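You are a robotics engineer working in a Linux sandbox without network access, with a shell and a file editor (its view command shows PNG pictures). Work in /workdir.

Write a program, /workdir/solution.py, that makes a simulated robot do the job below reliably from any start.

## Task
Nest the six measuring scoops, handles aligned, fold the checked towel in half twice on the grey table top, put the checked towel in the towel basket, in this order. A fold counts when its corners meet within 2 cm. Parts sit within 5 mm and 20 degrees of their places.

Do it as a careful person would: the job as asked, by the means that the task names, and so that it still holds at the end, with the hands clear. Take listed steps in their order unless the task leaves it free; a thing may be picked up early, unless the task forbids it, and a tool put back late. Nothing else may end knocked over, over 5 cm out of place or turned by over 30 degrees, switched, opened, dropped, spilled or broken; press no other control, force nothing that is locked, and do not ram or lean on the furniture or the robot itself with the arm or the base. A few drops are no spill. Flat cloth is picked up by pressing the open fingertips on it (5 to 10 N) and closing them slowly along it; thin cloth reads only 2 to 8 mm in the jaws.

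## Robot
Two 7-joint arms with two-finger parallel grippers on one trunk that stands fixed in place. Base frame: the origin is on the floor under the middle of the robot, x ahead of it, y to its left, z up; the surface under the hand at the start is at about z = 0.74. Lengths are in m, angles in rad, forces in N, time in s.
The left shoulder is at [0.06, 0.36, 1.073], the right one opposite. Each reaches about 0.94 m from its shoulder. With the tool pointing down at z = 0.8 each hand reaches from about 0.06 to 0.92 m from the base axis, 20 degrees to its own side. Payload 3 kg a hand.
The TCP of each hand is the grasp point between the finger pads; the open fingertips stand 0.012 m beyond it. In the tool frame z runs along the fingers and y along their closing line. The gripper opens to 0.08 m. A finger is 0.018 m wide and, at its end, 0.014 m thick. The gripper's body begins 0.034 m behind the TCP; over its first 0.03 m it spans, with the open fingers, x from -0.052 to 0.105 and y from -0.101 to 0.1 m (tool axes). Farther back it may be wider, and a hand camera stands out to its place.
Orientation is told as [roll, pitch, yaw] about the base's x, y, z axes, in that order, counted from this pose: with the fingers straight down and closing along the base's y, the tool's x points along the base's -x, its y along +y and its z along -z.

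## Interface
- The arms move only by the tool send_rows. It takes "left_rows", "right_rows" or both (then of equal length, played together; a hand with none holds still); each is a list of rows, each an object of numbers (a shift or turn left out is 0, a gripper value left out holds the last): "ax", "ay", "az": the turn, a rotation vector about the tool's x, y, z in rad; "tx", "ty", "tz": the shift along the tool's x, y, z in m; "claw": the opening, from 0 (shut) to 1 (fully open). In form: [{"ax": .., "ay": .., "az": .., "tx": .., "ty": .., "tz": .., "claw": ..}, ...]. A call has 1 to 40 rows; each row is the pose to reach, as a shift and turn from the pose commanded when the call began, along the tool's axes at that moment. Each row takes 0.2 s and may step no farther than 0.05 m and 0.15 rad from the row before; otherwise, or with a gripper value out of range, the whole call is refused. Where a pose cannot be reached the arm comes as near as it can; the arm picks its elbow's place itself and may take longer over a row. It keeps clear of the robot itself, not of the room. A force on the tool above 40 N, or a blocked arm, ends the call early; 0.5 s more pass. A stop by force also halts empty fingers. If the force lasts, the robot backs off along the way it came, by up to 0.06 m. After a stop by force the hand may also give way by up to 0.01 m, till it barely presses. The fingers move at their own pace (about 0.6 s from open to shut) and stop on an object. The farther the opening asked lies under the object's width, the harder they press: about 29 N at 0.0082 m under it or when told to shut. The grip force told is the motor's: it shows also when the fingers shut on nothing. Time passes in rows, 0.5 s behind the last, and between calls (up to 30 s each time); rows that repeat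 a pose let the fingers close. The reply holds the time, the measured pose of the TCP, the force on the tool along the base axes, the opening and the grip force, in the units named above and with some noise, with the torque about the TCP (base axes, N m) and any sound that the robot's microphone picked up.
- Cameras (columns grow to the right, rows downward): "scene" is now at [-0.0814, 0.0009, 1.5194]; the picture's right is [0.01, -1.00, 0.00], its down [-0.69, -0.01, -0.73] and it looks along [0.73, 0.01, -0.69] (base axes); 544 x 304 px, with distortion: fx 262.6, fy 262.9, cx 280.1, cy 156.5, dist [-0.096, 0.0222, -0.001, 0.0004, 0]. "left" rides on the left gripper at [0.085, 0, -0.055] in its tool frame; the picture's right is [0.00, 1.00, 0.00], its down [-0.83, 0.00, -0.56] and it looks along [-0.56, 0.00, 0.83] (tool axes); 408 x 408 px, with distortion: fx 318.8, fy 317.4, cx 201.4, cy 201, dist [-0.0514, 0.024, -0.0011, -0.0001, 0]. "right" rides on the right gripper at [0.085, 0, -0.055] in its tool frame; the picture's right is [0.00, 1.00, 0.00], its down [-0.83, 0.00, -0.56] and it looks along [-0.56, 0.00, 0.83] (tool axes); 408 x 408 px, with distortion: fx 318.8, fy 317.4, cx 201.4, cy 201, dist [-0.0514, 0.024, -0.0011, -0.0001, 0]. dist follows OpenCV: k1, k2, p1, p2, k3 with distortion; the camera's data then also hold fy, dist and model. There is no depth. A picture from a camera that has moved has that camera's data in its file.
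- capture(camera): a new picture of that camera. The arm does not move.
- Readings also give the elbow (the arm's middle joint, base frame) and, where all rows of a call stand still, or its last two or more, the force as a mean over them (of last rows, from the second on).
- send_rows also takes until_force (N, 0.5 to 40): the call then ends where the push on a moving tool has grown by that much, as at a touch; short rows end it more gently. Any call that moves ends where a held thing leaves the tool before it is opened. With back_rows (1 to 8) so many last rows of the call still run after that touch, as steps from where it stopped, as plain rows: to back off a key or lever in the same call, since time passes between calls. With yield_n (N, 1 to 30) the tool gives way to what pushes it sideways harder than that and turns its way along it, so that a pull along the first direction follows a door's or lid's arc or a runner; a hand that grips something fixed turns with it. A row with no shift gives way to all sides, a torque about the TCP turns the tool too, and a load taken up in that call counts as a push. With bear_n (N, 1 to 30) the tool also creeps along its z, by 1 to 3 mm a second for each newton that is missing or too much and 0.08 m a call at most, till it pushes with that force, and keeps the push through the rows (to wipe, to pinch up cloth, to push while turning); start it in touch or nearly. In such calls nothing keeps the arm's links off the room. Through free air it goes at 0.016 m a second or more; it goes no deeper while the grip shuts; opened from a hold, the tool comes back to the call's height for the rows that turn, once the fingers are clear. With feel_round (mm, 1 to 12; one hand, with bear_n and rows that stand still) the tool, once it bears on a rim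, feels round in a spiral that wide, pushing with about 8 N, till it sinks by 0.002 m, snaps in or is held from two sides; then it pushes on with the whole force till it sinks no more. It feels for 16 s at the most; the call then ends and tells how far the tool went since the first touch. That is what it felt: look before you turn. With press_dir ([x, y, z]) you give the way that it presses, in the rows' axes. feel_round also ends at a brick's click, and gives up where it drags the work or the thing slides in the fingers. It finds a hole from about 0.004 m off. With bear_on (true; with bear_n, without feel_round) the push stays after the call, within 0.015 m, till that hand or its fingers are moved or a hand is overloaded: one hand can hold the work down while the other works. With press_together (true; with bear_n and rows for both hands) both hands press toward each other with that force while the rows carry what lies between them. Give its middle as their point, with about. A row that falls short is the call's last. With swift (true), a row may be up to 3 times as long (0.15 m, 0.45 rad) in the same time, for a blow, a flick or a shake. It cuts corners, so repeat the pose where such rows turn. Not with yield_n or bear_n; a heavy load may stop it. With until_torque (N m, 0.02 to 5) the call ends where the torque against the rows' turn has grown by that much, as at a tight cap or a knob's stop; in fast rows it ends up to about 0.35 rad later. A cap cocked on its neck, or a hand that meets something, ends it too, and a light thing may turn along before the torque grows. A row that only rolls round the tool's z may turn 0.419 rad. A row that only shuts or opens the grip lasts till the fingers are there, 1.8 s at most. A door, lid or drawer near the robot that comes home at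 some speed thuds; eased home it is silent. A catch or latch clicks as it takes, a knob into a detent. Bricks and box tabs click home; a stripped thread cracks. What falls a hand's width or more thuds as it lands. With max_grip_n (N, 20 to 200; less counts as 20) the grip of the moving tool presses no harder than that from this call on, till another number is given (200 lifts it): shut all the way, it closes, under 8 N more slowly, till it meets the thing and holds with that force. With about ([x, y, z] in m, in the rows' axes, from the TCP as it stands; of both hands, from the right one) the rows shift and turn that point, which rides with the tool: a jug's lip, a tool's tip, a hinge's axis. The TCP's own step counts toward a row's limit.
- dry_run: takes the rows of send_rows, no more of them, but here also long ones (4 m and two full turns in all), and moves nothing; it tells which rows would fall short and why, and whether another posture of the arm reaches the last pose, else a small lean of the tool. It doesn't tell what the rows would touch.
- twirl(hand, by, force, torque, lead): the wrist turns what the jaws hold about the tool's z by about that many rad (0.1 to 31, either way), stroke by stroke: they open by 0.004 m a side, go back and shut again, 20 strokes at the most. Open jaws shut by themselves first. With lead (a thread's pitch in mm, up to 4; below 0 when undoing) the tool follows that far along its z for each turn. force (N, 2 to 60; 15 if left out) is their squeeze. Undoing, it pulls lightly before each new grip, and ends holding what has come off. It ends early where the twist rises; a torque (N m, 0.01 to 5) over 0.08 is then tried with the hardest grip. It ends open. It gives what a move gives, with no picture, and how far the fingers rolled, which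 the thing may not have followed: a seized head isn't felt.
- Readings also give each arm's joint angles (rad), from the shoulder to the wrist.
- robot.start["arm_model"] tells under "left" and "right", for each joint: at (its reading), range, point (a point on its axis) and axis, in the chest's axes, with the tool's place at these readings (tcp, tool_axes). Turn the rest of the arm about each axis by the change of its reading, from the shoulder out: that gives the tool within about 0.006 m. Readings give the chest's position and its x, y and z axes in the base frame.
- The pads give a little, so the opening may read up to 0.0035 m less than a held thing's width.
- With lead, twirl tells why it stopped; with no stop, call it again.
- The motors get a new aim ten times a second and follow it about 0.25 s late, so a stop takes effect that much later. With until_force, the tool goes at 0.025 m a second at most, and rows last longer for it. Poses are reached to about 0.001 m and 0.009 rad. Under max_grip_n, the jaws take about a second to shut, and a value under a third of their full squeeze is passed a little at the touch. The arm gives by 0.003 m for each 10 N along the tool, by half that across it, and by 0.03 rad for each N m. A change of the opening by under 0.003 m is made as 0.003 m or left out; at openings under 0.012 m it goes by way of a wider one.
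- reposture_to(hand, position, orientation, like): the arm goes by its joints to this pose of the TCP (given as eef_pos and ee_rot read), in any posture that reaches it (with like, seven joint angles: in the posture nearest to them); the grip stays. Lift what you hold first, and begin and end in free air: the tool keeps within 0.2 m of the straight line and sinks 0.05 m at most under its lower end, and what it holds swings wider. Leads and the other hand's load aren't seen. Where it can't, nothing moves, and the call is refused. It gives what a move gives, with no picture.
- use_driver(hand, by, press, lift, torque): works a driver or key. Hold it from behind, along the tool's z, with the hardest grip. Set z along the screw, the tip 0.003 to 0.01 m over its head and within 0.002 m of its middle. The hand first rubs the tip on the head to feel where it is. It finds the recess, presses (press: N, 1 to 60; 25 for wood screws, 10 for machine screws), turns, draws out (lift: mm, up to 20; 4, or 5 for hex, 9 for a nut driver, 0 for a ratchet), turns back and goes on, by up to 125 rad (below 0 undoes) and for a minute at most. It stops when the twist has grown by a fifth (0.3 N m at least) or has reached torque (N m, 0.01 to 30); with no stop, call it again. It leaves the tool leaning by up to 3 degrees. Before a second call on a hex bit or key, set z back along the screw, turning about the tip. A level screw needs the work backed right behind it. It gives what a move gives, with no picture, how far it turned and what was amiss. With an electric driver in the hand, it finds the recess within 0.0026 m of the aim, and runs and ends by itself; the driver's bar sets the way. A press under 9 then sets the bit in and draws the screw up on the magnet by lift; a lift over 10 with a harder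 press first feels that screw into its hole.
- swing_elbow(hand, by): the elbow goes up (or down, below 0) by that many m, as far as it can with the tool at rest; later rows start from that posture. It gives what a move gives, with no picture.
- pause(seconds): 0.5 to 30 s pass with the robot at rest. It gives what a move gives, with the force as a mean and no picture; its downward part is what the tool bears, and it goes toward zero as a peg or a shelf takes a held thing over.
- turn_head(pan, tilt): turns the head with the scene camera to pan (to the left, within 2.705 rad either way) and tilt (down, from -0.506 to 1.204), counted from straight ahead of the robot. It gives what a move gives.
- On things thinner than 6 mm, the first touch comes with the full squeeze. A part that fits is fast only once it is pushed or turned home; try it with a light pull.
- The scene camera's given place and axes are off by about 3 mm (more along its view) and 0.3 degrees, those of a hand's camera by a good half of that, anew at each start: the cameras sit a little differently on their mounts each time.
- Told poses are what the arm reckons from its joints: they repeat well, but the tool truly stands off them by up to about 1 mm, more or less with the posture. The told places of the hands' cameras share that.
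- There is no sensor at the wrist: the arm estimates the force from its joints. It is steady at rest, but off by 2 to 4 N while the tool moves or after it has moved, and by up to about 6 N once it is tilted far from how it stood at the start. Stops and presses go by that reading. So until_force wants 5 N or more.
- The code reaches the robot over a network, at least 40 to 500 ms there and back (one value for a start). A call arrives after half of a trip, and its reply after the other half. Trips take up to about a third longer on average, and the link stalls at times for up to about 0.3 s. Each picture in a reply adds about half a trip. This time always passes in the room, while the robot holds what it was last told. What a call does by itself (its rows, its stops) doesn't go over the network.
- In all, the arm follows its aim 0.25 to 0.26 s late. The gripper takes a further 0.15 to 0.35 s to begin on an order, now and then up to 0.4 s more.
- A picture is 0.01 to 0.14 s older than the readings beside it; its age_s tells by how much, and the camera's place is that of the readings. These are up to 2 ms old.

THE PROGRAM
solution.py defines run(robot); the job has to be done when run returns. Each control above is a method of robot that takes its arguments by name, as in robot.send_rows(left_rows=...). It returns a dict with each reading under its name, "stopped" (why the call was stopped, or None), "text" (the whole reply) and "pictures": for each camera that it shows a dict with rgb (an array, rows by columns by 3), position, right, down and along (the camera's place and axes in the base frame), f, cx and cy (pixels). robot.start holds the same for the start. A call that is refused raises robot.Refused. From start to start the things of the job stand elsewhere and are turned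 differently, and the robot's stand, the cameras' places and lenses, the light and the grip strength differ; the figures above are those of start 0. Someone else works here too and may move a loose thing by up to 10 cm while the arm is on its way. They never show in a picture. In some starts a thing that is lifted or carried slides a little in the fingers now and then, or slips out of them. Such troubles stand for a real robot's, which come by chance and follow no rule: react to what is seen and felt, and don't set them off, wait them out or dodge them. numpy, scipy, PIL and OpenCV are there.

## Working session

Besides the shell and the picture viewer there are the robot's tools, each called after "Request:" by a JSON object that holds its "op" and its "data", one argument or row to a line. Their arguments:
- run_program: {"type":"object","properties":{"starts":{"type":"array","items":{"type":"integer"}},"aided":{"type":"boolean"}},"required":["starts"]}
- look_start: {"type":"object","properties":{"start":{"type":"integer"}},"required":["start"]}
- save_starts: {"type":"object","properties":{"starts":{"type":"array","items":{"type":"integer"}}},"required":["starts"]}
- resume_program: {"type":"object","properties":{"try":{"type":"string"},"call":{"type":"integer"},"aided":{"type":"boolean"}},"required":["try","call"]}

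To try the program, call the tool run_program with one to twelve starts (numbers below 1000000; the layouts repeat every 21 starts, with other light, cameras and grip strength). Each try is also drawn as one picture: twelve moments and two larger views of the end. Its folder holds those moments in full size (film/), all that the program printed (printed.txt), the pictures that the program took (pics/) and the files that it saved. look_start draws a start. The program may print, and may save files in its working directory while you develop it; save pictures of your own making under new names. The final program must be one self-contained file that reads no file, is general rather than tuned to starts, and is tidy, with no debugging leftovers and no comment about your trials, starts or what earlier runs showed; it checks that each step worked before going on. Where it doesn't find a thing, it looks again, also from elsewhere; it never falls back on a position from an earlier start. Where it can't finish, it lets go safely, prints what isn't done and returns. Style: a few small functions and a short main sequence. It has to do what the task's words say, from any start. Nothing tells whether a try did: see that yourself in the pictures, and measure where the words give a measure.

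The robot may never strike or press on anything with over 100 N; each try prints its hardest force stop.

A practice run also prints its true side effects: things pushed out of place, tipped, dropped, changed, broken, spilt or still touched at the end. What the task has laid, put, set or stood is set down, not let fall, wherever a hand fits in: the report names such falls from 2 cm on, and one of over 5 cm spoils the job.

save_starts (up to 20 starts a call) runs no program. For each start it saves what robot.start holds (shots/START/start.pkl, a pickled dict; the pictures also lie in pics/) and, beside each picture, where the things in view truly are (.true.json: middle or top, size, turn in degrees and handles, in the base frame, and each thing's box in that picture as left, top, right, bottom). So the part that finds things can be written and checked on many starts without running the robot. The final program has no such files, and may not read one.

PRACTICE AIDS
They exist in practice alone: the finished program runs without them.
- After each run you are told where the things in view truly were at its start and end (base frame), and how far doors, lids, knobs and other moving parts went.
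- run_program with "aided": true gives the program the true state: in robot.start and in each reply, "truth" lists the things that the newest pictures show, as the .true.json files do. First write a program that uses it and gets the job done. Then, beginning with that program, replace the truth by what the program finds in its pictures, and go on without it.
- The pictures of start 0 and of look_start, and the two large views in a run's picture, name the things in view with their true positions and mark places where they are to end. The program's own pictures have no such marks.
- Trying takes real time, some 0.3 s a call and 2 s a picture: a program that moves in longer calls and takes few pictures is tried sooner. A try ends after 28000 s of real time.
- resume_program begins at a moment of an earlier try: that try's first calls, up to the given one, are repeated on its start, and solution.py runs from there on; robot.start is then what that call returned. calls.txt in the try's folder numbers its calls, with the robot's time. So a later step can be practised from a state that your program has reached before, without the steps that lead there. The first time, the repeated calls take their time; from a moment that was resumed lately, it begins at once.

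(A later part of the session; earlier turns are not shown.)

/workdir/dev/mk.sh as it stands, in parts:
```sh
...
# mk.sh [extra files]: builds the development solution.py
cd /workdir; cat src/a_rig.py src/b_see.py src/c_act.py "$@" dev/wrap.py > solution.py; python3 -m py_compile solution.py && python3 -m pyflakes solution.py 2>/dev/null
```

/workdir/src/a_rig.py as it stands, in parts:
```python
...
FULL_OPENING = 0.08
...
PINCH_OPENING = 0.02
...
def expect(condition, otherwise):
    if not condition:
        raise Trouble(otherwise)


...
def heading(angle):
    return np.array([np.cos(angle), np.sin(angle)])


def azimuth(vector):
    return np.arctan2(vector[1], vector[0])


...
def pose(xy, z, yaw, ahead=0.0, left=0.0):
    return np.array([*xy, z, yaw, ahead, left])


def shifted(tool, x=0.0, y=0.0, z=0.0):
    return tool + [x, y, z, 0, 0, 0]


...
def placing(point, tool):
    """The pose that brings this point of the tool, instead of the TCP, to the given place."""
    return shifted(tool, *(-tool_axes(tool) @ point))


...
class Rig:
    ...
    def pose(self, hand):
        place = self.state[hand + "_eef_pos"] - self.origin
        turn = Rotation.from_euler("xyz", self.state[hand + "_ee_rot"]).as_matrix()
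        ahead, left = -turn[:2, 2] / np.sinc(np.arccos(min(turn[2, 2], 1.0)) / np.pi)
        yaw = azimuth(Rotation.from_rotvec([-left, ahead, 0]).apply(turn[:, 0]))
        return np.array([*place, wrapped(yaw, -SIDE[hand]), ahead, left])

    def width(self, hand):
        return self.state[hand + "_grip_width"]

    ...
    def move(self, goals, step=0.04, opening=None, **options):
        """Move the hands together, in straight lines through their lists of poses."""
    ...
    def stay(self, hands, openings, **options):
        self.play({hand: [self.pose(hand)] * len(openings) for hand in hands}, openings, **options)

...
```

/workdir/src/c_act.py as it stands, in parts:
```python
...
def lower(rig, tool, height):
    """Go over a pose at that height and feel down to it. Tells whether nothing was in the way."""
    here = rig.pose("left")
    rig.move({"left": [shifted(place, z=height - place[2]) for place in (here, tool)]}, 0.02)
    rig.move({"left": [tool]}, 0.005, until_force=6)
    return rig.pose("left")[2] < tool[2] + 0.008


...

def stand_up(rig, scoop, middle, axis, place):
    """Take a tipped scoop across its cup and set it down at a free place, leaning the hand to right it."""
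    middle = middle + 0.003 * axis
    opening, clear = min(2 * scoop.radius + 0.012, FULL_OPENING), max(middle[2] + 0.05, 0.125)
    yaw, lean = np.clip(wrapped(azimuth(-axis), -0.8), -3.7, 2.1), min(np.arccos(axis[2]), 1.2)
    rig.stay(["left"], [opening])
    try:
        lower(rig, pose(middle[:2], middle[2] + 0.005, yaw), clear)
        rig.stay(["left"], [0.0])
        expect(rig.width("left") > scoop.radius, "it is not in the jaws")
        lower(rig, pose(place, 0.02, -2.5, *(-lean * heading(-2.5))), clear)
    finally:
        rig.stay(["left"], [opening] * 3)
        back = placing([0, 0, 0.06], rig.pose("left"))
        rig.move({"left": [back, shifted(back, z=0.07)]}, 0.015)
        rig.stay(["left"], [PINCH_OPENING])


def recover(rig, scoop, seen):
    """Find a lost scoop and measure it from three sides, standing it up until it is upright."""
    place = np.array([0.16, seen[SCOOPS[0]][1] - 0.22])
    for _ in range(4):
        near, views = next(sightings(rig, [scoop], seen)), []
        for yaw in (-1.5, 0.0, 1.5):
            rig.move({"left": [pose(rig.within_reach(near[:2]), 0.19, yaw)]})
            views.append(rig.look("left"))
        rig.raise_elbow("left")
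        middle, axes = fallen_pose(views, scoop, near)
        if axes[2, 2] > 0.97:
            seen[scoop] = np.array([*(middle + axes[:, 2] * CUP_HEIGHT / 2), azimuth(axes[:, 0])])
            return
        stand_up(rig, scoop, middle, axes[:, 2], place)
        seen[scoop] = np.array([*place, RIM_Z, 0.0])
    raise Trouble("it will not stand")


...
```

```bash
cd /workdir; cat dev/wrap.py; cat dev/xc.py; cat dev/x8.py; ls runs | tail -30
```

```text
# ======== development wrapper ========
import builtins, pickle, inspect, traceback
np.set_printoptions(precision=4, suppress=True, linewidth=200)
def log(*a):
    with open('log.txt','a') as f: builtins.print(*a,file=f)
def print(*a): log('PRINT',*a); builtins.print(*a)
def mm(c): return np.round(np.array(c)*1000).astype(int).tolist()
class Spy:
    def __init__(s,robot):
        s.r=robot; s.start=robot.start; s.Refused=robot.Refused; s.n=0; s.k=0; s.truth={}; s.note(robot.start); s.t=0
    def note(s,r):
        for t in r.get('truth',[]) or []:
            if 'centre' in t: s.truth[t['name'].split()[0]]=t
    def where(s):
        return '>'.join(f.function for f in inspect.stack(0)[::-1] if f.function not in ('run','_run','where','call','move','command','play','stay','rise','look','w','persist','succeeds','put_towel_away','find','__init__','<listcomp>','<dictcomp>') and f.filename==__file__)
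    def __getattr__(s,name):
        def call(**kw):
            r=getattr(s.r,name)(**kw); s.k+=1; wh=s.where()
            if name=='capture':
                s.n+=1; s.note(r); r2=dict(r); r2['origin']=RIG[0].origin.copy(); r2['grey']=dict(RIG[0].grey); r2['where']=wh
                with open('v%02d_%s_%s.pkl'%(s.n,kw['camera'][0],wh.split('>')[-1]),'wb') as f: pickle.dump(r2,f)
            else:
                s.t=r['clock']
                with open('arm.txt','a') as f: builtins.print(s.k,'%.1f'%r['clock'],wh,*[np.round(r[h+k],3 if k in('_eef_pos',) else 4 if 'width' in k else 2).tolist() for h in HANDS for k in ('_eef_pos','_ee_rot','_grip_width','_force','_elbow')],file=f)
                if r.get('stopped'): log('  STOP',s.k,wh,r['stopped'][:90])
                odd=[l for l in r['text'].splitlines() if any(w in l for w in ('reach','other arm','thud','sound'))]
                if odd and name!='swing_elbow': log('  NOTE',s.k,wh,' | '.join(odd)[:260])
            return r
        return call
RIG=[]
def traced(name,show):
    f=globals()[name]
    def w(*a,**k):
        out=f(*a,**k)
        try: show(out,*a,**k)
        except Exception: log(traceback.format_exc())
        return out
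    w.__name__=name; globals()[name]=w
def T(name): return RIG[0].robot.truth.get(name)
def tcorn():
    t=T('checked'); return None if t is None or 'own_corners' not in t else np.array(t['own_corners'])-RIG[0].origin*[0,0,1]-[0.5125,0,0]
def show_fit(out,view,pile,guess,*a,**k):
    scoop=pile[0]; t=T(scoop.name); at,q=out; caller=[f.function for f in inspect.stack(0)[2:] if f.function[0]!='<' and f.function not in('find_pile','w')][0]; e=''
    if t:
        a=np.radians(t['yaw']); tr=np.r_[np.array(t['centre'][:2])-RIG[0].origin[:2]-(scoop.handle_end-scoop.radius)/2*heading(a),t['foot_top_z'][1]-0.74,a]
        e='err %s %.0f tilt %s'%(mm((at-tr)[:3]),np.degrees(wrapped(at[3]-tr[3])),t['tilt'])
    log('    fit',RIG[0].robot.n,caller,scoop.name,mm(at[:3]),'%.0f q%.2f'%(np.degrees(at[3]),q),e)
def show_flat(out,rig,outline_in,*a):
    c=tcorn(); e=''
    if c is not None and outline_in is towel_in: e='true %s top %s'%(mm(c),T('checked')['top_z'])
    log('  flat',rig.robot.n,'t=%.0f'%rig.robot.t,outline_in.__name__,mm(out),mm(distance(out,np.roll(out,1,0))),e)
def show_corner(out,rig,hand,near,*a):
    c=tcorn(); log('  corner',rig.robot.n,hand,out if out is None else mm(out),'expected',mm(near),'' if c is None else mm(c))
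def show_step(name):
    return lambda out,rig,*a,**k: log('DONE',name,'call',rig.robot.k,'t=%.0f'%rig.robot.t,out if out is not None else '', 'w',rig.width('left'),rig.width('right'))
def struth(rig,s):
    t=T(s.name); a=np.radians(t['yaw']); return np.r_[np.array(t['centre'][:2])-rig.origin[:2]-(s.handle_end-s.radius)/2*heading(a),t['foot_top_z'][1]-0.74,a]
def show_nested(out,rig,level,*a):
    if T('teal'): log('  NESTED',out,level,[(*mm((struth(rig,s)-struth(rig,SCOOPS[0]))[:3]),int(T(s.name)['yaw']-T('teal')['yaw'])) for s in SCOOPS[1:level+1] if T(s.name)])
    else: log('  NESTED',out,level)
def show_fallen(out,views,s,near):
    c,R=out; t=T(s.name); e=''
    if t: e='err %s true tilt %s yaw %s'%(mm(c+R[:,0]*(s.handle_end-s.radius)/2-(np.array(t['centre'])-RIG[0].origin)),t['tilt'],t['yaw'])
    log('  FALLEN',RIG[0].robot.n,s.name,mm(c),'tilt %.0f yaw %.0f dir %.0f'%(np.degrees(np.arccos(R[2,2])),np.degrees(azimuth(R[:,0])),np.degrees(azimuth(R[:,2]))),e,'call',RIG[0].robot.k)
traced('fallen_pose',show_fallen)
traced('is_nested',show_nested)
traced('turn_handle',lambda o,rig,at,al: log('PRINT : turned handle from %.0f'%np.degrees(wrapped(at[3]-al))))
traced('nest_scoops',lambda o,*a: show_nested('fan',RIG[0],5))
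traced('scoop_fit',show_fit); traced('find_flat',show_flat); traced('see_corner',show_corner)
traced('calibrate',lambda o,rig,*a: log('calib',rig.camera_error['left']*1000))
traced('find_table',lambda o,rig: log('edge',rig.origin[0]))
for _n in ('nest_scoops','fold_first','fold_second','lay_in_basket','grip_flap','towel_lane'):
    if _n in globals(): traced(_n,show_step(_n))
traced('check_cloth',lambda o,rig,hands: log('  widths',[rig.width(h) for h in hands]))
_init=Rig.__init__
def _i(s,robot): _init(s,robot); RIG[:]=[s]
Rig.__init__=_i
_run=run
def run(robot):
    _run(Spy(robot))


import os, re
def start_no():
    m = re.search(r'start(\d+)', os.getcwd())
    return int(m.group(1)) if m else 0

def peek(rig, tag, hand='right'):
    rig.look(hand)
    c = tcorn()
    tip = [rig.pose(h)[:3] + tool_axes(rig.pose(h)) @ [0, 0, FINGERTIP] for h in HANDS]
    if c is not None:
        log('   ', tag, rig.robot.n, 'tips', mm(tip), 'rel', mm(c[:2] - tip), 'err', mm(c[0] - c[3]), mm(c[1] - c[2]), 'far', mm(c[[3, 2], :2]), 'top', T('checked')['top_z'])

def prelude(rig):
    find_table(rig)
    rig.move({"left": [pose((0.04, 0.33), 0.3, 0.0)]})
    rig.look('left')
    return towel_lane(rig)

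def coda(rig):
    try:
        rig.robot.turn_head(pan=-2.0, tilt=-0.5)
    except Exception as e:
        pass

# induced drops (practice only)
_insert = insert
DROPPED = set()
def insert(rig, level, grip, aligned, seen):
    if level in DROPPED:
        return _insert(rig, level, grip, aligned, seen)
    DROPPED.add(level)
    rng = np.random.default_rng(start_no() * 10 + level + SALT)
    scoop = SCOOPS[level]
    over = lambda place: pinch(scoop, in_nest(level, place, aligned), grip, 0.06)
    turn = over(rig.within_reach(seen[scoop][:2])); up = shifted(rig.pose("left"), z=turn[2] - rig.pose("left")[2]); end = over(seen[SCOOPS[0]])
    phase = rng.uniform(0, 1.5) if rng.random() < 0.3 else rng.uniform(1.5, 2.05)
    path = [up, up + (turn - up) * phase] if phase < 1 else [up, turn, turn + (end - turn) * min(phase - 1, 1)]
    angle = rng.uniform(0, 0.45)
    last = shifted(path[-1], z=2 * scoop.radius * np.sin(angle))
    last[4:] += angle * grip[1] * heading(last[3] + np.pi / 2)
    rig.move({"left": path + [last]}, 0.03)
    rig.stay(["left"], [0.014])
    log('DROP', scoop.name, 'phase %.2f angle %.2f' % (phase, angle))
    raise Trouble("x")
SALT = 1000
def run(robot):
    global print
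    print = lambda *a: log('PRINT', *a)
    rig = Rig(robot); rig.origin[0] = 0.5125
    try:
        nest_scoops(rig)
    except Trouble as e:
        builtins.print('not done', e); log('NOT DONE', e)
    coda(rig)
041_start21
041_start22
041_start25
041_start27
041_start30
041_start33
041_start34
041_start36
041_start37
041_start39
041_start40
041_start44
042_start1
042_start7
043_start0
043_start1
043_start2
043_start3
043_start6
043_start7
043_start8
043_start9
044_start1
044_start10
044_start13
044_start17
044_start20
044_start4
044_start5
044_start6
```

```bash
cd /workdir; ls runs/044_*10* | head -50; for s in 10 13; do echo == $s; cat runs/044_*start$s/log.txt 2>/dev/null | cut -c1-220 | head -70; done
```

```text
arm.txt
calls.txt
film
film.png
log.txt
pics
printed.txt
solution.py
v01_l_sightings.pkl
v02_l_find_pile.pkl
v03_l_find_pile.pkl
v04_l_find_pile.pkl
v05_l_find_pile.pkl
v06_l_find_pile.pkl
v07_l_sightings.pkl
v08_l_recover.pkl
v09_l_recover.pkl
v10_l_recover.pkl
v11_l_find_pile.pkl
v12_l_find_pile.pkl
v13_l_find_pile.pkl
v14_l_find_pile.pkl
v15_l_find_pile.pkl
v16_l_sightings.pkl
v17_l_recover.pkl
v18_l_recover.pkl
v19_l_recover.pkl
v20_l_recover.pkl
v21_l_recover.pkl
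v22_l_recover.pkl
v23_l_recover.pkl
v24_l_recover.pkl
v25_l_recover.pkl
v26_l_find_pile.pkl
v27_l_sightings.pkl
v28_l_sightings.pkl
v29_l_sightings.pkl
v30_l_recover.pkl
v31_l_recover.pkl
v32_l_recover.pkl
v33_l_recover.pkl
v34_l_recover.pkl
v35_l_recover.pkl
v36_l_find_pile.pkl
v37_l_find_pile.pkl
v38_l_find_pile.pkl
v39_l_find_pile.pkl
v40_l_find_pile.pkl
v41_l_find_pile.pkl
v42_l_sightings.pkl
== 10
    fit 2 find_nest teal [115, 215, 53] 90 q0.77 err [2, 1, -1] -0 tilt 0
    fit 3 find_nest teal [112, 213, 53] 90 q0.78 err [0, 0, -1] 0 tilt 0
calib [0.715  1.4018 0.0049]
    fit 4 find_nest teal [114, 214, 53] 90 q0.84 err [1, 0, -1] 0 tilt 0
    fit 5 add_scoop orange [224, 208, 54] 91 q0.87 err [1, 1, 0] 1 tilt 0
DROP orange phase 1.54 angle 0.37
PRINT Trying to nest the orange scoop: x.
    fit 6 find_nest teal [110, 215, 54] 90 q0.67 err [1, 1, 0] -0 tilt 0
    fit 6 is_nested orange [97, 217, 72] 3 q0.00 err [-100, -2, 16] -30 tilt 1
  NESTED False 1 [(89, 5, 2, -57)]
  FALLEN 10 orange [198, 220, 30] tilt 1 yaw 33 dir -167 err [1, 1, 0] true tilt 1 yaw 33.0 call 37
    fit 11 add_scoop orange [197, 219, 55] 33 q0.62 err [0, 0, -1] 0 tilt 1
    fit 12 insert teal [110, 215, 53] 90 q0.86 err [1, 1, -1] 0 tilt 0
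    fit 12 insert orange [111, 215, 116] 90 q0.76 err [1, 1, -1] 1 tilt 0
    fit 13 find_nest teal [110, 215, 53] 86 q0.87 err [1, 1, -1] -4 tilt 0
    fit 13 is_nested orange [108, 213, 58] 89 q0.96 err [1, 1, 0] -0 tilt 0
  NESTED True 1 [(-1, -1, 4, -1)]
    fit 14 add_scoop yellow [323, 202, 55] 91 q0.91 err [1, 0, 1] 1 tilt 0
DROP yellow phase 1.53 angle 0.37
PRINT Trying to nest the yellow scoop: x.
    fit 15 find_nest teal [110, 215, 53] 91 q0.83 err [1, 1, -1] 1 tilt 0
    fit 15 is_nested yellow [119, 200, 85] -1 q-0.00 err [-116, -57, 31] -131 tilt 180
  NESTED False 2 [(-1, -1, 4, -1), (126, 44, 0, 40)]
  FALLEN 19 yellow [235, 258, 29] tilt 179 yaw 130 dir -55 err [0, 0, -1] true tilt 180 yaw 130.0 call 80
  STOP 83 nest_scoops>nest_scoop>recover>stand_up>lower stopped in row 18 (left hand): the force on the tool changed by as much as was asked; the 
  STOP 87 nest_scoops>nest_scoop>recover>stand_up>lower stopped in row 8 (left hand): the force on the tool changed by as much as was asked; the c
  FALLEN 22 yellow [164, 33, 25] tilt 180 yaw -82 dir -109 err [1, 1, -1] true tilt 180 yaw -83.0 call 97
  STOP 103 nest_scoops>nest_scoop>recover>stand_up>lower stopped in row 19 (left hand): the force on the tool changed by as much as was asked; the 
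  FALLEN 25 yellow [158, -4, 32] tilt 87 yaw 137 dir 42 err [1, 0, -1] true tilt 87 yaw 135.0 call 113
  STOP 116 nest_scoops>nest_scoop>recover>stand_up>lower stopped in row 14 (left hand): the force on the tool changed by as much as was asked; the 
  STOP 117 nest_scoops>nest_scoop>recover>stand_up stopped in row 1 (left hand): the force on the tool passed its limit at 40 N (the readings
PRINT Trying to nest the yellow scoop: stopped in row 1 (left hand): the force on the tool passed its limit at 40 N (the readings are from after the stop); the commanded pose is now the measured one.
    fit 26 find_nest teal [109, 214, 53] 92 q0.65 err [1, 1, -1] 2 tilt 0
    fit 26 is_nested yellow [112, 213, 64] 0 q0.00 err [-26, 206, -12] -139 tilt 87
  NESTED False 2 [(-1, -1, 4, -1), (29, -206, 22, 49)]
  FALLEN 32 yellow [139, 9, 32] tilt 88 yaw 140 dir 51 err [1, 1, -1] true tilt 87 yaw 139.0 call 136
  STOP 142 nest_scoops>nest_scoop>recover>stand_up>lower stopped in row 20 (left hand): the force on the tool changed by as much as was asked; the 
  FALLEN 35 yellow [100, 6, 26] tilt 2 yaw 133 dir -169 err [2, 0, -1] true tilt 0 yaw 133.0 call 152
    fit 36 add_scoop yellow [99, 6, 51] 134 q0.89 err [1, 0, 0] 1 tilt 0
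    fit 37 insert teal [110, 214, 53] 92 q0.84 err [2, 1, -1] 2 tilt 0
    fit 37 insert yellow [112, 215, 119] 91 q0.68 err [3, 1, -2] 2 tilt 0
    fit 38 find_nest teal [110, 214, 53] 89 q0.74 err [1, 0, -1] -1 tilt 0
    fit 38 is_nested yellow [107, 216, 66] 89 q0.87 err [-2, 3, 4] -0 tilt 0
  NESTED True 2 [(-1, -1, 4, -1), (1, 0, 8, -1)]
    fit 39 add_scoop purple [273, 359, 62] -79 q0.69 err [-1, 2, -3] -4 tilt 13
    fit 40 add_scoop purple [273, 359, 60] -79 q0.72 err [0, 2, -5] -4 tilt 13
DROP purple phase 1.12 angle 0.26
PRINT Trying to nest the purple scoop: x.
    fit 41 find_nest teal [109, 214, 53] 87 q0.74 err [1, 1, -1] -3 tilt 0
    fit 41 is_nested purple [109, 214, 65] 0 q0.00 err [-225, -109, -2] -35 tilt 88
  NESTED False 3 [(-1, -1, 4, -1), (1, 0, 8, -1), (226, 110, 13, -55)]
  FALLEN 45 purple [337, 325, 30] tilt 86 yaw 36 dir -53 err [2, 1, -1] true tilt 88 yaw 35.0 call 198
  STOP 205 nest_scoops>nest_scoop>recover>stand_up>lower stopped in row 21 (left hand): the force on the tool changed by as much as was asked; the 
  FALLEN 48 purple [159, -7, 23] tilt 1 yaw 112 dir 70 err [1, 1, -3] true tilt 0 yaw 112.0 call 215
    fit 49 add_scoop purple [160, -6, 48] 113 q0.95 err [2, 2, -2] 1 tilt 0
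    fit 50 insert teal [110, 214, 53] 85 q0.82 err [1, 1, -1] -5 tilt 0
    fit 50 insert purple [113, 215, 119] 91 q0.62 err [3, 1, -3] 7 tilt 1
    fit 51 find_nest teal [110, 214, 53] 85 q0.73 err [1, 0, -1] -5 tilt 0
    fit 51 is_nested purple [109, 214, 63] 83 q0.96 err [3, 0, -2] 0 tilt 0
  NESTED True 3 [(-1, -1, 4, -1), (1, 0, 8, -1), (-2, 1, 11, -7)]
    fit 52 add_scoop red [166, 342, 54] -91 q0.81 err [1, 2, 1] -0 tilt 0
DROP red phase 0.02 angle 0.29
PRINT Trying to nest the red scoop: x.
    fit 53 find_nest teal [109, 213, 52] 91 q0.72 err [1, 0, -2] -1 tilt 0
    fit 53 is_nested red [214, 218, -125] 53 q0.07 err [30, -103, -179] 175 tilt 88
  NESTED False 4 [(-1, -2, 4, -3), (0, 0, 8, -3), (-2, 0, 11, -8), (76, 108, 0, -214)]
  FALLEN 57 red [185, 321, 26] tilt 86 yaw -122 dir -33 err [0, 1, 0] true tilt 88 yaw -122.0 call 258
  STOP 260 nest_scoops>nest_scoop>recover>stand_up>lower stopped in row 40 (left hand): the arm was blocked (forearm on something outside); the com
PRINT Trying to nest the red scoop: stopped in row 40 (left hand): the arm was blocked (forearm on something outside); the commanded pose is now the measured one.
    fit 58 find_nest teal [109, 213, 51] 87 q0.66 err [1, 0, -3] -5 tilt 0
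== 13
    fit 2 find_nest teal [113, 264, 53] 90 q0.75 err [0, 1, -1] 0 tilt 0
    fit 3 find_nest teal [113, 264, 54] 90 q0.79 err [0, 1, 0] 0 tilt 0
calib [-0.0962  0.0916 -0.0002]
    fit 4 find_nest teal [113, 264, 53] 90 q0.84 err [1, 1, -1] 0 tilt 0
    fit 5 add_scoop orange [223, 258, 54] 91 q0.83 err [0, 1, 0] 1 tilt 0
DROP orange phase 1.51 angle 0.24
PRINT Trying to nest the orange scoop: x.
    fit 6 find_nest teal [113, 265, 53] 89 q0.85 err [0, 1, -1] -1 tilt 0
    fit 6 is_nested orange [36, 267, 153] -2 q0.00 err [-196, 1, 60] -58 tilt 88
  NESTED False 1 [(120, 3, 39, -34)]
  FALLEN 10 orange [233, 269, 42] tilt 87 yaw 56 dir -32 err [0, 1, 0] true tilt 88 yaw 56.0 call 37
  STOP 44 nest_scoops>nest_scoop>recover>stand_up>lower stopped in row 20 (left hand): the force on the tool changed by as much as was asked; the 
  FALLEN 13 orange [100, 57, 26] tilt 0 yaw 137 dir 38 err [0, 2, 0] true tilt 0 yaw 137.0 call 54
    fit 14 add_scoop orange [100, 57, 51] 137 q0.91 err [0, 1, 0] -0 tilt 0
    fit 15 insert teal [113, 265, 53] 90 q0.85 err [1, 1, -1] 0 tilt 0
    fit 15 insert orange [114, 265, 114] 92 q0.68 err [1, 1, -1] 2 tilt 0
    fit 16 find_nest teal [113, 264, 52] 90 q0.77 err [0, 1, -2] 0 tilt 0
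    fit 16 is_nested orange [112, 265, 59] 87 q0.94 err [-1, 2, 1] -1 tilt 0
  NESTED True 1 [(0, 0, 4, -2)]
    fit 17 add_scoop yellow [322, 252, 55] 90 q0.90 err [0, 1, 1] 0 tilt 0
DROP yellow phase 0.11 angle 0.17
PRINT Trying to nest the yellow scoop: x.
    fit 18 find_nest teal [113, 265, 53] 87 q0.79 err [0, 2, -1] -3 tilt 0
    fit 18 is_nested yellow [110, 269, 77] -0 q0.00 err [-187, 13, 23] -56 tilt 0
  NESTED False 2 [(0, 0, 4, -2), (184, -8, 0, -34)]
  FALLEN 22 yellow [297, 257, 29] tilt 0 yaw 56 dir 10 err [0, 2, 0] true tilt 0 yaw 56.0 call 97
    fit 23 add_scoop yellow [296, 258, 55] 57 q0.87 err [0, 2, 1] 1 tilt 0
    fit 24 insert teal [113, 265, 53] 90 q0.84 err [1, 1, -1] -0 tilt 0
    fit 24 insert yellow [114, 266, 121] 91 q0.73 err [1, 1, -1] -3 tilt 0
    fit 25 find_nest teal [114, 263, 50] 90 q0.80 err [2, 0, -4] -0 tilt 0
    fit 25 is_nested yellow [110, 266, 63] 89 q0.93 err [-1, 0, 1] -0 tilt 0
  NESTED True 2 [(0, 1, 4, -2), (-1, 2, 8, -1)]
    fit 26 add_scoop purple [276, 403, 52] -89 q0.72 err [1, 0, -1] -0 tilt 0
    fit 27 add_scoop purple [276, 403, 52] -89 q0.68 err [1, 0, -1] -0 tilt 0
DROP purple phase 2.05 angle 0.37
PRINT Trying to nest the purple scoop: x.
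    fit 28 find_nest teal [113, 265, 53] 92 q0.74 err [0, 2, -1] 2 tilt 0
    fit 28 is_nested purple [109, 266, 64] 122 q0.93 err [0, 1, -1] -0 tilt 0
  NESTED False 3 [(-1, 1, 4, -2), (-3, 1, 8, -1), (-3, 2, 11, 32)]
PRINT : turned handle from 31
    fit 29 find_nest teal [113, 265, 53] 87 q0.75 err [1, 1, -1] -3 tilt 0
    fit 29 is_nested purple [110, 268, 63] 87 q0.95 err [1, 0, -2] -1 tilt 0
  NESTED True 3 [(-1, 1, 4, -2), (-4, 1, 8, -2), (-4, 5, 11, -2)]
    fit 30 add_scoop red [165, 392, 53] -91 q0.89 err [0, 2, 0] -1 tilt 0
DROP red phase 1.69 angle 0.03
PRINT Trying to nest the red scoop: x.
    fit 31 find_nest teal [113, 265, 53] 89 q0.75 err [0, 2, -1] -1 tilt 0
    fit 31 is_nested red [119, 264, 56] 0 q-0.00 err [-119, -82, 3] -108 tilt 180
  NESTED False 4 [(-1, 1, 4, -2), (-4, 1, 8, -2), (-4, 4, 11, -2), (126, 82, -1, 18)]
  FALLEN 35 red [239, 347, 28] tilt 179 yaw 108 dir 18 err [0, 1, -1] true tilt 180 yaw 108.0 call 167
  STOP 173 nest_scoops>nest_scoop>recover>stand_up>lower stopped in row 20 (left hand): the force on the tool changed by as much as was asked; the 
  FALLEN 38 red [151, 45, 22] tilt 86 yaw 127 dir 37 err [0, 1, 0] true tilt 87 yaw 126.0 call 183
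  STOP 189 nest_scoops>nest_scoop>recover>stand_up>lower stopped in row 21 (left hand): the force on the tool changed by as much as was asked; the 
  FALLEN 41 red [152, 46, 24] tilt 0 yaw 103 dir 108 err [0, 2, -2] true tilt 0 yaw 103.0 call 199
    fit 42 add_scoop red [153, 46, 49] 103 q0.92 err [1, 2, -1] 0 tilt 0
    fit 43 insert teal [113, 265, 53] 88 q0.85 err [1, 1, -1] -2 tilt 0
    fit 43 insert red [114, 266, 121] 85 q0.61 err [0, 1, -1] -1 tilt 1
    fit 44 find_nest teal [113, 265, 53] 88 q0.74 err [0, 1, -1] -2 tilt 0
    fit 44 is_nested red [106, 267, 76] 84 q0.89 err [-4, 1, 7] -0 tilt 0
  NESTED True 4 [(-1, 1, 4, -2), (-4, 1, 8, -2), (-2, 3, 11, 0), (-2, 2, 15, -6)]
    fit 45 add_scoop blue [75, 379, 53] 105 q0.46 err [-2, -9, -10] -163 tilt 36
    fit 47 add_scoop blue [77, 381, 58] 86 q0.40 err [0, -7, -5] 178 tilt 36
    fit 49 add_scoop blue [77, 382, 60] 86 q0.38 err [1, -6, -3] 178 tilt 36
PRINT Trying to nest the blue scoop: the blue scoop is nowhere to be seen.
    fit 51 find_nest teal [113, 265, 53] 79 q0.75 err [1, 1, -1] -11 tilt 0
    fit 51 is_nested blue [127, 277, 33] 147 q0.00 err [51, -111, -30] -121 tilt 36
  NESTED False 5 [(-1, 1, 4, -2), (-4, 1, 8, -2), (-2, 3, 11, 0), (-2, 2, 15, -6), (-36, 124, 9, -182)]
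  FALLEN 55 blue [77, 384, 31] tilt 36 yaw -91 dir -92 err [1, 1, -1] true tilt 36 yaw -92.0 call 245
  STOP 251 nest_scoops>nest_scoop>recover>stand_up>lower stopped in row 22 (left hand): the force on the tool changed by as much as was asked; the 
  FALLEN 58 blue [182, 51, 27] tilt 37 yaw 44 dir 15 err [0, 1, -2] true tilt 37 yaw 44.0 call 261
```

```bash
cd /workdir; cp -r src /tmp/src_044; python3 - <<'E'
import re
p='src/c_act.py'; s=open(p).read()
old=s[s.index('def stand_up'):s.index('def recover')]
new='''def stand_up(rig, scoop, middle, axis, place):
    """Take a tipped scoop across its cup and set it down at a free place, leaning the hand to right it."""
    middle = middle + 0.003 * axis
    opening, clear = min(2 * scoop.radius + 0.012, FULL_OPENING), max(middle[2] + 0.05, 0.125)
    yaw, goal = azimuth(-axis), pose(place, 0.02, -2.5, *(-min(np.arccos(axis[2]), 1.2) * heading(-2.5)))
    if not -2.5 < yaw < 2.1:  # beyond the wrist's range: only turn it, for the next round to right it
        yaw, goal = azimuth(axis), pose(place, 0.015, np.pi - 2.2)
    rig.stay(["left"], [opening])
    try:
        lower(rig, pose(middle[:2], middle[2] + 0.005, yaw), clear)
        rig.stay(["left"], [0.0])
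        expect(rig.width("left") > scoop.radius, "it is not in the jaws")
        lower(rig, goal, clear)
    finally:
        rig.stay(["left"], [opening] * 3)
        back = placing([0, 0, 0.06], rig.pose("left"))
        rig.move({"left": [back, shifted(back, z=0.07)]}, 0.015)
        rig.stay(["left"], [PINCH_OPENING])


'''
s=s.replace(old,new)
s=s.replace('''    for _ in range(4):
        near, views = next(sightings''','''    for _ in range(5):
        near, views = next(sightings''')
open(p,'w').write(s)
E
dev/mk.sh; python3 dev/mock.py | tail -5; dev/mk.sh dev/xc.py dev/x8.py; cat dev/e29.py; cat runs/044_start10/printed.txt | tail
```

```text
ok 212 calls 442.69999999999993 s
"""drops and what came of them"""
import glob,sys,re
for d in sorted(glob.glob('/workdir/runs/%s_*'%sys.argv[1])):
    out=[]
    for l in open(d+'/log.txt'):
        l=l.strip()
        if l.startswith('DROP'): out.append('\n   '+l[5:].replace('phase ','p').replace('angle ','a'))
        elif l.startswith('FALLEN'): out.append('| F'+re.sub(r' (orange|yellow|purple|red|blue)| call \d+|\.0','',l[7:]).replace(', ',',').replace('true tilt ','T').replace('tilt ','t').replace(' yaw ','/').replace(' dir ',' d').replace(' err ',' e'))
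        elif l.startswith('PRINT') and not l.endswith(': x.'): out.append('| '+l.split(': ',1)[-1][:40])
        elif l.startswith('NESTED True'): out.append('OK')
        elif l.startswith(('NOT DONE','DONE')): out.append('\n   '+l[:50])
    print(d[-11:],*out)
not done could not nest the red scoop
```

```bash
cd /workdir; sed -n 112,120p runs/044_start10/arm.txt | cut -c1-260; echo; grep -n "FALLEN\|PRINT\|STOP\|NOT" runs/044_start4/log.txt | tail -22 | cut -c1-200; echo;  grep -n "FALLEN\|PRINT\|STOP\|NOT" runs/044_start5/log.txt | tail -16 | cut -c1-200; echo;  grep -n "FALLEN\|PRINT\|STOP\|NOT" runs/044_start13/log.txt | tail -16 | cut -c1-200
```

```text
144 319.5 nest_scoops>nest_scoop>recover>stand_up [0.628, -0.038, 0.871] [0.0, 1.2, -2.5] 0.0794 [1.2, -1.4, 0.7] [0.26, 0.16, 1.24] [0.512, -0.3, 1.04] [-0.0, 0.0, -3.14] 0.0799 [-0.4, 1.2, 1.1] [0.07, -0.36, 1.4]
145 321.1 nest_scoops>nest_scoop>recover>stand_up [0.628, -0.039, 0.871] [0.0, 1.2, -2.49] 0.0194 [0.9, -1.4, 0.9] [0.26, 0.16, 1.23] [0.512, -0.3, 1.04] [-0.0, 0.0, -3.14] 0.0799 [-0.4, 1.3, 1.3] [0.06, -0.36, 1.4]
146 324.2 nest_scoops>nest_scoop>recover [0.672, -0.007, 0.93] [-0.01, 0.0, -1.51] 0.0194 [0.0, -0.5, 1.1] [0.31, 0.28, 1.26] [0.512, -0.3, 1.04] [-0.0, 0.0, -3.14] 0.0799 [-1.1, 0.9, 0.8] [0.06, -0.36, 1.4]
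148 327.9 nest_scoops>nest_scoop>recover [0.673, -0.006, 0.93] [-0.0, -0.01, 0.0] 0.0194 [0.7, 1.6, -0.2] [0.3, 0.25, 1.27] [0.512, -0.3, 1.04] [-0.0, 0.0, -3.14] 0.0799 [-1.0, 0.6, 1.0] [0.07, -0.36, 1.4]
150 331.4 nest_scoops>nest_scoop>recover [0.672, -0.006, 0.93] [0.0, 0.0, 1.5] 0.0194 [1.7, -0.7, 0.2] [0.28, 0.23, 1.27] [0.512, -0.3, 1.04] [-0.0, 0.0, -3.14] 0.0799 [-1.0, 0.8, 1.8] [0.07, -0.36, 1.4]
152 332.8 nest_scoops>nest_scoop>recover>raise_elbow [0.672, -0.006, 0.93] [-0.0, 0.0, 1.5] 0.0194 [1.5, -0.7, 0.0] [0.28, 0.23, 1.27] [0.512, -0.3, 1.04] [-0.0, 0.0, -3.14] 0.0799 [-0.7, 0.7, 1.6] [0.07, -0.36, 1.4]
153 344.5 nest_scoops>nest_scoop>add_scoop>find_pile [0.623, -0.022, 0.873] [0.05, 0.0, 0.36] 0.0194 [0.5, -0.8, 1.1] [0.29, 0.23, 1.27] [0.512, -0.3, 1.04] [-0.0, 0.0, -3.14] 0.0799 [-0.7, 0.6, 1.7] [0.07, -0.36, 1.4]
154 345.6 nest_scoops>nest_scoop>add_scoop>find_pile>raise_elbow [0.623, -0.023, 0.873] [0.05, 0.0, 0.36] 0.0194 [0.8, -0.7, 1.0] [0.29, 0.23, 1.27] [0.512, -0.3, 1.04] [-0.0, 0.0, -3.14] 0.0799 [-0.7, 0.4, 1.6] [0.07, -0.36, 1.4]
156 347.4 nest_scoops>nest_scoop>add_scoop [0.622, -0.023, 0.819] [0.05, -0.0, 0.36] 0.0194 [-1.4, 1.1, 1.2] [0.3, 0.22, 1.25] [0.512, -0.3, 1.04] [-0.0, 0.0, -3.14] 0.0799 [-0.9, 0.3, 1.5] [0.06, -0.36, 1.4]

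26:  FALLEN 22 yellow [161, -3, 26] tilt 0 yaw 115 dir 135 err [0, 0, 0] true tilt 0 yaw 115.0 call 96
35:PRINT Trying to nest the purple scoop: x.
39:  FALLEN 31 purple [238, 293, 30] tilt 89 yaw -56 dir -146 err [1, 0, 0] true tilt 88 yaw -57.0 call 139
40:  STOP 145 nest_scoops>nest_scoop>recover>stand_up>lower stopped in row 20 (left hand): the force on the tool changed by as much as was asked; the 
41:  FALLEN 34 purple [100, 8, 25] tilt 3 yaw 143 dir -150 err [1, 0, -1] true tilt 0 yaw 143.0 call 155
50:PRINT Trying to nest the red scoop: x.
54:  FALLEN 43 red [145, 306, 29] tilt 1 yaw 91 dir 87 err [0, -1, 0] true tilt 0 yaw 91.0 call 198
56:PRINT Trying to nest the red scoop: it is not in the jaws.
60:  FALLEN 49 red [208, 271, 29] tilt 0 yaw 89 dir 123 err [0, -1, 0] true tilt 0 yaw 89.0 call 220
69:PRINT Trying to nest the blue scoop: x.
73:  FALLEN 58 blue [232, 442, 16] tilt 88 yaw -143 dir 127 err [1, -1, 1] true tilt 88 yaw -144.0 call 263
74:  STOP 269 nest_scoops>nest_scoop>recover>stand_up>lower stopped in row 21 (left hand): the force on the tool changed by as much as was asked; the 
75:  FALLEN 61 blue [133, -30, 16] tilt 84 yaw -128 dir -17 err [-1, -3, -2] true tilt 88 yaw -129.0 call 279
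76:  STOP 283 nest_scoops>nest_scoop>recover>stand_up>lower stopped in row 15 (left hand): the force on the tool changed by as much as was asked; the 
77:PRINT Trying to nest the blue scoop: it is not in the jaws.
81:  FALLEN 68 blue [133, -30, 17] tilt 86 yaw -134 dir -25 err [-1, -1, -1] true tilt 88 yaw -129.0 call 303
82:  STOP 307 nest_scoops>nest_scoop>recover>stand_up>lower stopped in row 15 (left hand): the force on the tool changed by as much as was asked; the 
83:PRINT Trying to nest the blue scoop: it is not in the jaws.
87:  FALLEN 75 blue [134, -30, 18] tilt 86 yaw -135 dir -26 err [0, -1, 0] true tilt 88 yaw -129.0 call 327
88:  STOP 331 nest_scoops>nest_scoop>recover>stand_up>lower stopped in row 15 (left hand): the force on the tool changed by as much as was asked; the 
89:PRINT Trying to nest the blue scoop: it is not in the jaws.
93:NOT DONE could not nest the blue scoop

56:  FALLEN 47 red [160, 379, 34] tilt 38 yaw -96 dir -95 err [0, -1, -1] true tilt 37 yaw -96.0 call 192
57:  STOP 198 nest_scoops>nest_scoop>recover>stand_up>lower stopped in row 22 (left hand): the force on the tool changed by as much as was asked; the 
58:  FALLEN 50 red [162, 40, 23] tilt 1 yaw 35 dir 41 err [1, -1, -4] true tilt 0 yaw 35.0 call 208
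61:PRINT Trying to nest the red scoop: x.
65:  FALLEN 58 red [169, 69, 22] tilt 2 yaw 65 dir 150 err [1, 0, -4] true tilt 0 yaw 65.0 call 236
74:PRINT Trying to nest the blue scoop: x.
78:  FALLEN 67 blue [78, 352, 30] tilt 37 yaw 94 dir 95 err [0, 0, -3] true tilt 36 yaw 94.0 call 279
79:  STOP 282 nest_scoops>nest_scoop>recover>stand_up>lower stopped in row 14 (left hand): the force on the tool changed by as much as was asked; the 
80:PRINT Trying to nest the blue scoop: it is not in the jaws.
84:  FALLEN 72 blue [82, 351, 31] tilt 37 yaw 57 dir 48 err [0, -1, -2] true tilt 35 yaw 57.0 call 298
85:  STOP 301 nest_scoops>nest_scoop>recover>stand_up>lower stopped in row 12 (left hand): the force on the tool changed by as much as was asked; the 
86:PRINT Trying to nest the blue scoop: it is not in the jaws.
90:  FALLEN 77 blue [78, 354, 30] tilt 36 yaw 49 dir 62 err [0, -1, -2] true tilt 35 yaw 49.0 call 317
91:  STOP 320 nest_scoops>nest_scoop>recover>stand_up>lower stopped in row 12 (left hand): the force on the tool changed by as much as was asked; the 
92:PRINT Trying to nest the blue scoop: it is not in the jaws.
96:NOT DONE could not nest the blue scoop

64:PRINT Trying to nest the blue scoop: the blue scoop is nowhere to be seen.
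68:  FALLEN 55 blue [77, 384, 31] tilt 36 yaw -91 dir -92 err [1, 1, -1] true tilt 36 yaw -92.0 call 245
69:  STOP 251 nest_scoops>nest_scoop>recover>stand_up>lower stopped in row 22 (left hand): the force on the tool changed by as much as was asked; the 
70:  FALLEN 58 blue [182, 51, 27] tilt 37 yaw 44 dir 15 err [0, 1, -2] true tilt 37 yaw 44.0 call 261
71:  STOP 267 nest_scoops>nest_scoop>recover>stand_up>lower stopped in row 21 (left hand): the force on the tool changed by as much as was asked; the 
72:  FALLEN 61 blue [169, 60, 26] tilt 34 yaw 67 dir 77 err [0, 2, -2] true tilt 35 yaw 66.0 call 277
73:  STOP 283 nest_scoops>nest_scoop>recover>stand_up>lower stopped in row 22 (left hand): the force on the tool changed by as much as was asked; the 
74:  FALLEN 64 blue [159, 44, 24] tilt 0 yaw 27 dir 133 err [0, 1, -1] true tilt 0 yaw 27.0 call 293
77:PRINT Trying to nest the blue scoop: x.
81:  FALLEN 70 blue [176, 232, 21] tilt 87 yaw 128 dir 38 err [0, 1, -1] true tilt 88 yaw 127.0 call 317
82:  STOP 320 nest_scoops>nest_scoop>recover>stand_up>lower stopped in row 13 (left hand): the force on the tool changed by as much as was asked; the 
83:PRINT Trying to nest the blue scoop: it is not in the jaws.
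87:  FALLEN 75 blue [176, 232, 23] tilt 86 yaw 127 dir 38 err [-1, 1, 0] true tilt 88 yaw 127.0 call 336
88:  STOP 339 nest_scoops>nest_scoop>recover>stand_up>lower stopped in row 14 (left hand): the force on the tool changed by as much as was asked; the 
89:PRINT Trying to nest the blue scoop: it is not in the jaws.
93:NOT DONE could not nest the blue scoop
```

```bash
cd /workdir; grep -E "^(28[0-6]|30[5-9]) " runs/044_start4/arm.txt | cut -c1-190; echo; grep -E "^(28[0-4]|29[9]|30[0-3]) " runs/044_start5/arm.txt | cut -c1-190; echo;  grep -E "^(31[8-9]|32[0-2]) " runs/044_start13/arm.txt | cut -c1-190; ls runs/044_start4/*.pkl | tail -22; cat dev/pm.py
```

```text
280 552.5 nest_scoops>nest_scoop>recover>stand_up [0.673, -0.009, 0.93] [-0.0, -0.0, 1.5] 0.0484 [-1.1, -0.2, 0.6] [0.26, 0.2, 1.27] [0.513, -0.3, 1.04] [0.0, -0.0, 3.14] 0.08 [-0.2, 0.6, -0
281 561.4 nest_scoops>nest_scoop>recover>stand_up>lower [0.651, -0.028, 0.865] [-0.0, -0.0, -3.06] 0.0484 [0.4, -1.4, 1.4] [0.33, 0.28, 1.24] [0.513, -0.3, 1.04] [0.0, -0.0, 3.14] 0.08 [0.3,
282 562.7 nest_scoops>nest_scoop>recover>stand_up>lower [0.649, -0.031, 0.865] [-0.0, 0.01, 2.85] 0.0484 [0.8, 0.6, 1.4] [0.33, 0.28, 1.24] [0.513, -0.3, 1.04] [0.0, -0.0, 3.14] 0.08 [-0.1, 
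283 566.3 nest_scoops>nest_scoop>recover>stand_up>lower [0.648, -0.031, 0.802] [0.0, -0.0, 2.84] 0.0484 [-0.7, -0.7, 1.6] [0.35, 0.27, 1.2] [0.513, -0.3, 1.04] [0.0, -0.0, 3.14] 0.08 [0.0, 1
284 567.9 nest_scoops>nest_scoop>recover>stand_up [0.648, -0.031, 0.802] [0.0, -0.0, 2.84] 0.0 [-0.5, -0.6, 1.5] [0.35, 0.27, 1.2] [0.513, -0.3, 1.04] [0.0, -0.0, 3.14] 0.08 [0.0, 1.3, -1.0]
285 569.6 nest_scoops>nest_scoop>recover>stand_up [0.648, -0.031, 0.802] [0.0, -0.0, 2.84] 0.0484 [-0.4, -0.6, 1.5] [0.35, 0.27, 1.2] [0.513, -0.3, 1.04] [0.0, -0.0, 3.14] 0.08 [0.1, 1.2, -1
286 572.3 nest_scoops>nest_scoop>recover>stand_up [0.648, -0.031, 0.931] [0.0, -0.0, 2.84] 0.0484 [-0.2, 1.1, -1.5] [0.32, 0.29, 1.26] [0.513, -0.3, 1.04] [0.0, -0.0, 3.14] 0.08 [0.2, 1.2, -
305 616.1 nest_scoops>nest_scoop>recover>stand_up>lower [0.647, -0.029, 0.865] [-0.0, -0.0, -3.08] 0.0484 [0.0, 1.3, 0.3] [0.34, 0.29, 1.23] [0.513, -0.3, 1.04] [0.0, -0.0, 3.14] 0.08 [0.4, 
306 617.7 nest_scoops>nest_scoop>recover>stand_up>lower [0.649, -0.031, 0.865] [-0.0, 0.0, 2.7] 0.0484 [-0.2, -0.1, 1.6] [0.34, 0.3, 1.22] [0.513, -0.3, 1.04] [0.0, -0.0, 3.14] 0.08 [0.3, -0
307 621.4 nest_scoops>nest_scoop>recover>stand_up>lower [0.648, -0.031, 0.802] [0.0, -0.0, 2.7] 0.0484 [-0.3, 0.6, 1.8] [0.36, 0.29, 1.19] [0.513, -0.3, 1.04] [0.0, -0.0, 3.14] 0.08 [-0.1, -
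308 622.9 nest_scoops>nest_scoop>recover>stand_up [0.648, -0.031, 0.802] [0.0, -0.0, 2.7] 0.0 [-0.3, 0.5, 1.6] [0.36, 0.29, 1.19] [0.513, -0.3, 1.04] [0.0, -0.0, 3.14] 0.08 [0.0, -0.2, -0.9]
309 624.8 nest_scoops>nest_scoop>recover>stand_up [0.648, -0.031, 0.802] [0.0, -0.0, 2.7] 0.048 [-0.3, 0.5, 1.5] [0.36, 0.29, 1.19] [0.513, -0.3, 1.04] [0.0, -0.0, 3.14] 0.08 [-0.1, -0.2, -0

280 554.6 nest_scoops>nest_scoop>recover>stand_up [0.586, 0.357, 0.93] [-0.01, 0.0, 1.49] 0.0483 [-3.7, -0.5, -1.2] [0.18, 0.34, 1.37] [0.512, -0.3, 1.04] [-0.0, 0.0, 3.14] 0.0799 [-0.1, -0.
281 560.9 nest_scoops>nest_scoop>recover>stand_up>lower [0.591, 0.353, 0.865] [-0.0, -0.0, -1.49] 0.0483 [-3.0, -1.4, 1.5] [0.23, 0.36, 1.35] [0.512, -0.3, 1.04] [-0.0, 0.0, 3.14] 0.0799 [-0
282 564.5 nest_scoops>nest_scoop>recover>stand_up>lower [0.591, 0.354, 0.809] [0.01, -0.0, -1.48] 0.0483 [-2.5, -1.0, 1.4] [0.26, 0.36, 1.33] [0.512, -0.3, 1.04] [-0.0, 0.0, 3.14] 0.0799 [-0
283 566.2 nest_scoops>nest_scoop>recover>stand_up [0.593, 0.353, 0.814] [0.01, -0.0, -1.48] 0.0 [-1.5, -1.4, 12.4] [0.26, 0.36, 1.33] [0.512, -0.3, 1.04] [-0.0, 0.0, 3.14] 0.0799 [-0.2, 0.8,
284 569.0 nest_scoops>nest_scoop>recover>stand_up [0.592, 0.352, 0.815] [0.0, -0.0, -1.48] 0.0483 [-0.5, -0.8, 0.4] [0.26, 0.37, 1.33] [0.512, -0.3, 1.04] [-0.0, 0.0, 3.14] 0.0799 [-0.4, 0.5
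299 602.0 nest_scoops>nest_scoop>recover>stand_up [0.594, 0.353, 0.93] [0.0, -0.0, 1.49] 0.0483 [-3.1, -1.7, 0.1] [0.19, 0.35, 1.37] [0.512, -0.3, 1.04] [-0.0, 0.0, 3.14] 0.0799 [-2.9, 0.5, 
300 609.6 nest_scoops>nest_scoop>recover>stand_up>lower [0.595, 0.352, 0.865] [0.0, -0.0, -2.31] 0.0483 [-2.2, 2.2, 1.4] [0.23, 0.39, 1.35] [0.512, -0.3, 1.04] [-0.0, 0.0, 3.14] 0.0799 [-1.5
301 612.6 nest_scoops>nest_scoop>recover>stand_up>lower [0.596, 0.352, 0.82] [0.0, -0.0, -2.3] 0.0486 [-1.7, 0.7, 1.5] [0.26, 0.4, 1.33] [0.512, -0.3, 1.04] [-0.0, 0.0, 3.14] 0.0799 [-2.6, 0
302 614.6 nest_scoops>nest_scoop>recover>stand_up [0.596, 0.352, 0.82] [-0.0, -0.0, -2.3] 0.0 [-2.9, -0.7, 2.4] [0.26, 0.4, 1.33] [0.512, -0.3, 1.04] [-0.0, 0.0, 3.14] 0.0799 [-2.3, 0.6, 1.1
303 616.6 nest_scoops>nest_scoop>recover>stand_up [0.596, 0.352, 0.82] [0.0, -0.0, -2.3] 0.0483 [-1.6, -1.2, 3.5] [0.26, 0.4, 1.33] [0.512, -0.3, 1.04] [-0.0, 0.0, 3.14] 0.0799 [-2.3, 0.5, 1

318 691.9 nest_scoops>nest_scoop>recover>stand_up [0.682, 0.243, 0.93] [-0.0, 0.0, 1.49] 0.0477 [0.7, 0.8, -0.3] [0.25, 0.3, 1.33] [0.512, -0.3, 1.04] [-0.0, 0.0, -3.14] 0.08 [0.1, 0.4, -0.4
319 699.7 nest_scoops>nest_scoop>recover>stand_up>lower [0.69, 0.235, 0.865] [0.0, 0.0, -2.48] 0.0477 [0.0, 1.1, -0.3] [0.3, 0.38, 1.29] [0.512, -0.3, 1.04] [-0.0, 0.0, -3.14] 0.08 [-1.1, 1.
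320 703.0 nest_scoops>nest_scoop>recover>stand_up>lower [0.691, 0.234, 0.81] [0.0, -0.0, -2.48] 0.0477 [0.9, 0.8, 2.3] [0.33, 0.39, 1.26] [0.512, -0.3, 1.04] [-0.0, 0.0, -3.14] 0.08 [-0.8, 2
321 704.5 nest_scoops>nest_scoop>recover>stand_up [0.691, 0.234, 0.81] [0.0, -0.0, -2.48] 0.0 [0.9, 0.6, 0.8] [0.33, 0.39, 1.26] [0.512, -0.3, 1.04] [-0.0, 0.0, -3.14] 0.08 [-0.8, 2.0, 0.1] 
322 706.2 nest_scoops>nest_scoop>recover>stand_up [0.691, 0.234, 0.81] [0.0, -0.0, -2.48] 0.0481 [1.1, 0.4, 0.8] [0.33, 0.39, 1.26] [0.512, -0.3, 1.04] [-0.0, 0.0, -3.14] 0.08 [-0.6, 2.0, 0.
runs/044_start4/v55_l_sightings.pkl
runs/044_start4/v56_l_recover.pkl
runs/044_start4/v57_l_recover.pkl
runs/044_start4/v58_l_recover.pkl
runs/044_start4/v59_l_recover.pkl
runs/044_start4/v60_l_recover.pkl
runs/044_start4/v61_l_recover.pkl
runs/044_start4/v62_l_find_pile.pkl
runs/044_start4/v63_l_sightings.pkl
runs/044_start4/v64_l_sightings.pkl
runs/044_start4/v65_l_sightings.pkl
runs/044_start4/v66_l_recover.pkl
runs/044_start4/v67_l_recover.pkl
runs/044_start4/v68_l_recover.pkl
runs/044_start4/v69_l_find_pile.pkl
runs/044_start4/v70_l_sightings.pkl
runs/044_start4/v71_l_sightings.pkl
runs/044_start4/v72_l_sightings.pkl
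runs/044_start4/v73_l_recover.pkl
runs/044_start4/v74_l_recover.pkl
runs/044_start4/v75_l_recover.pkl
runs/044_start4/v76_l_find_pile.pkl
"""pm.py out cols scale pkl...  montage of pickled pictures"""
import sys,cv2,numpy as np
sys.path.insert(0,'/workdir/dev')
from cam import *
def montage(ims,cols,out,labels=None):
    h=max(i.shape[0] for i in ims); w=max(i.shape[1] for i in ims)
    rows=(len(ims)+cols-1)//cols
    M=np.zeros((rows*h,cols*w,3),np.uint8)
    for k,i in enumerate(ims):
        if i.ndim==2: i=np.dstack([i]*3)
        i=np.ascontiguousarray(i.astype(np.uint8))
        if labels: cv2.putText(i,labels[k],(3,12),0,0.42,(255,255,255),3); cv2.putText(i,labels[k],(3,12),0,0.42,(0,0,0),1)
        M[k//cols*h:k//cols*h+i.shape[0],k%cols*w:k%cols*w+i.shape[1]]=i
    cv2.imwrite(out,M[:,:,::-1])
if __name__=='__main__':
    s=float(sys.argv[3]); fs=sys.argv[4:]
    montage([cv2.resize(load(f)[1]['rgb'],None,fx=s,fy=s,interpolation=cv2.INTER_AREA if s<1 else cv2.INTER_CUBIC) for f in fs],int(sys.argv[2]),sys.argv[1],[f.split('start')[-1][:-4] for f in fs])
```

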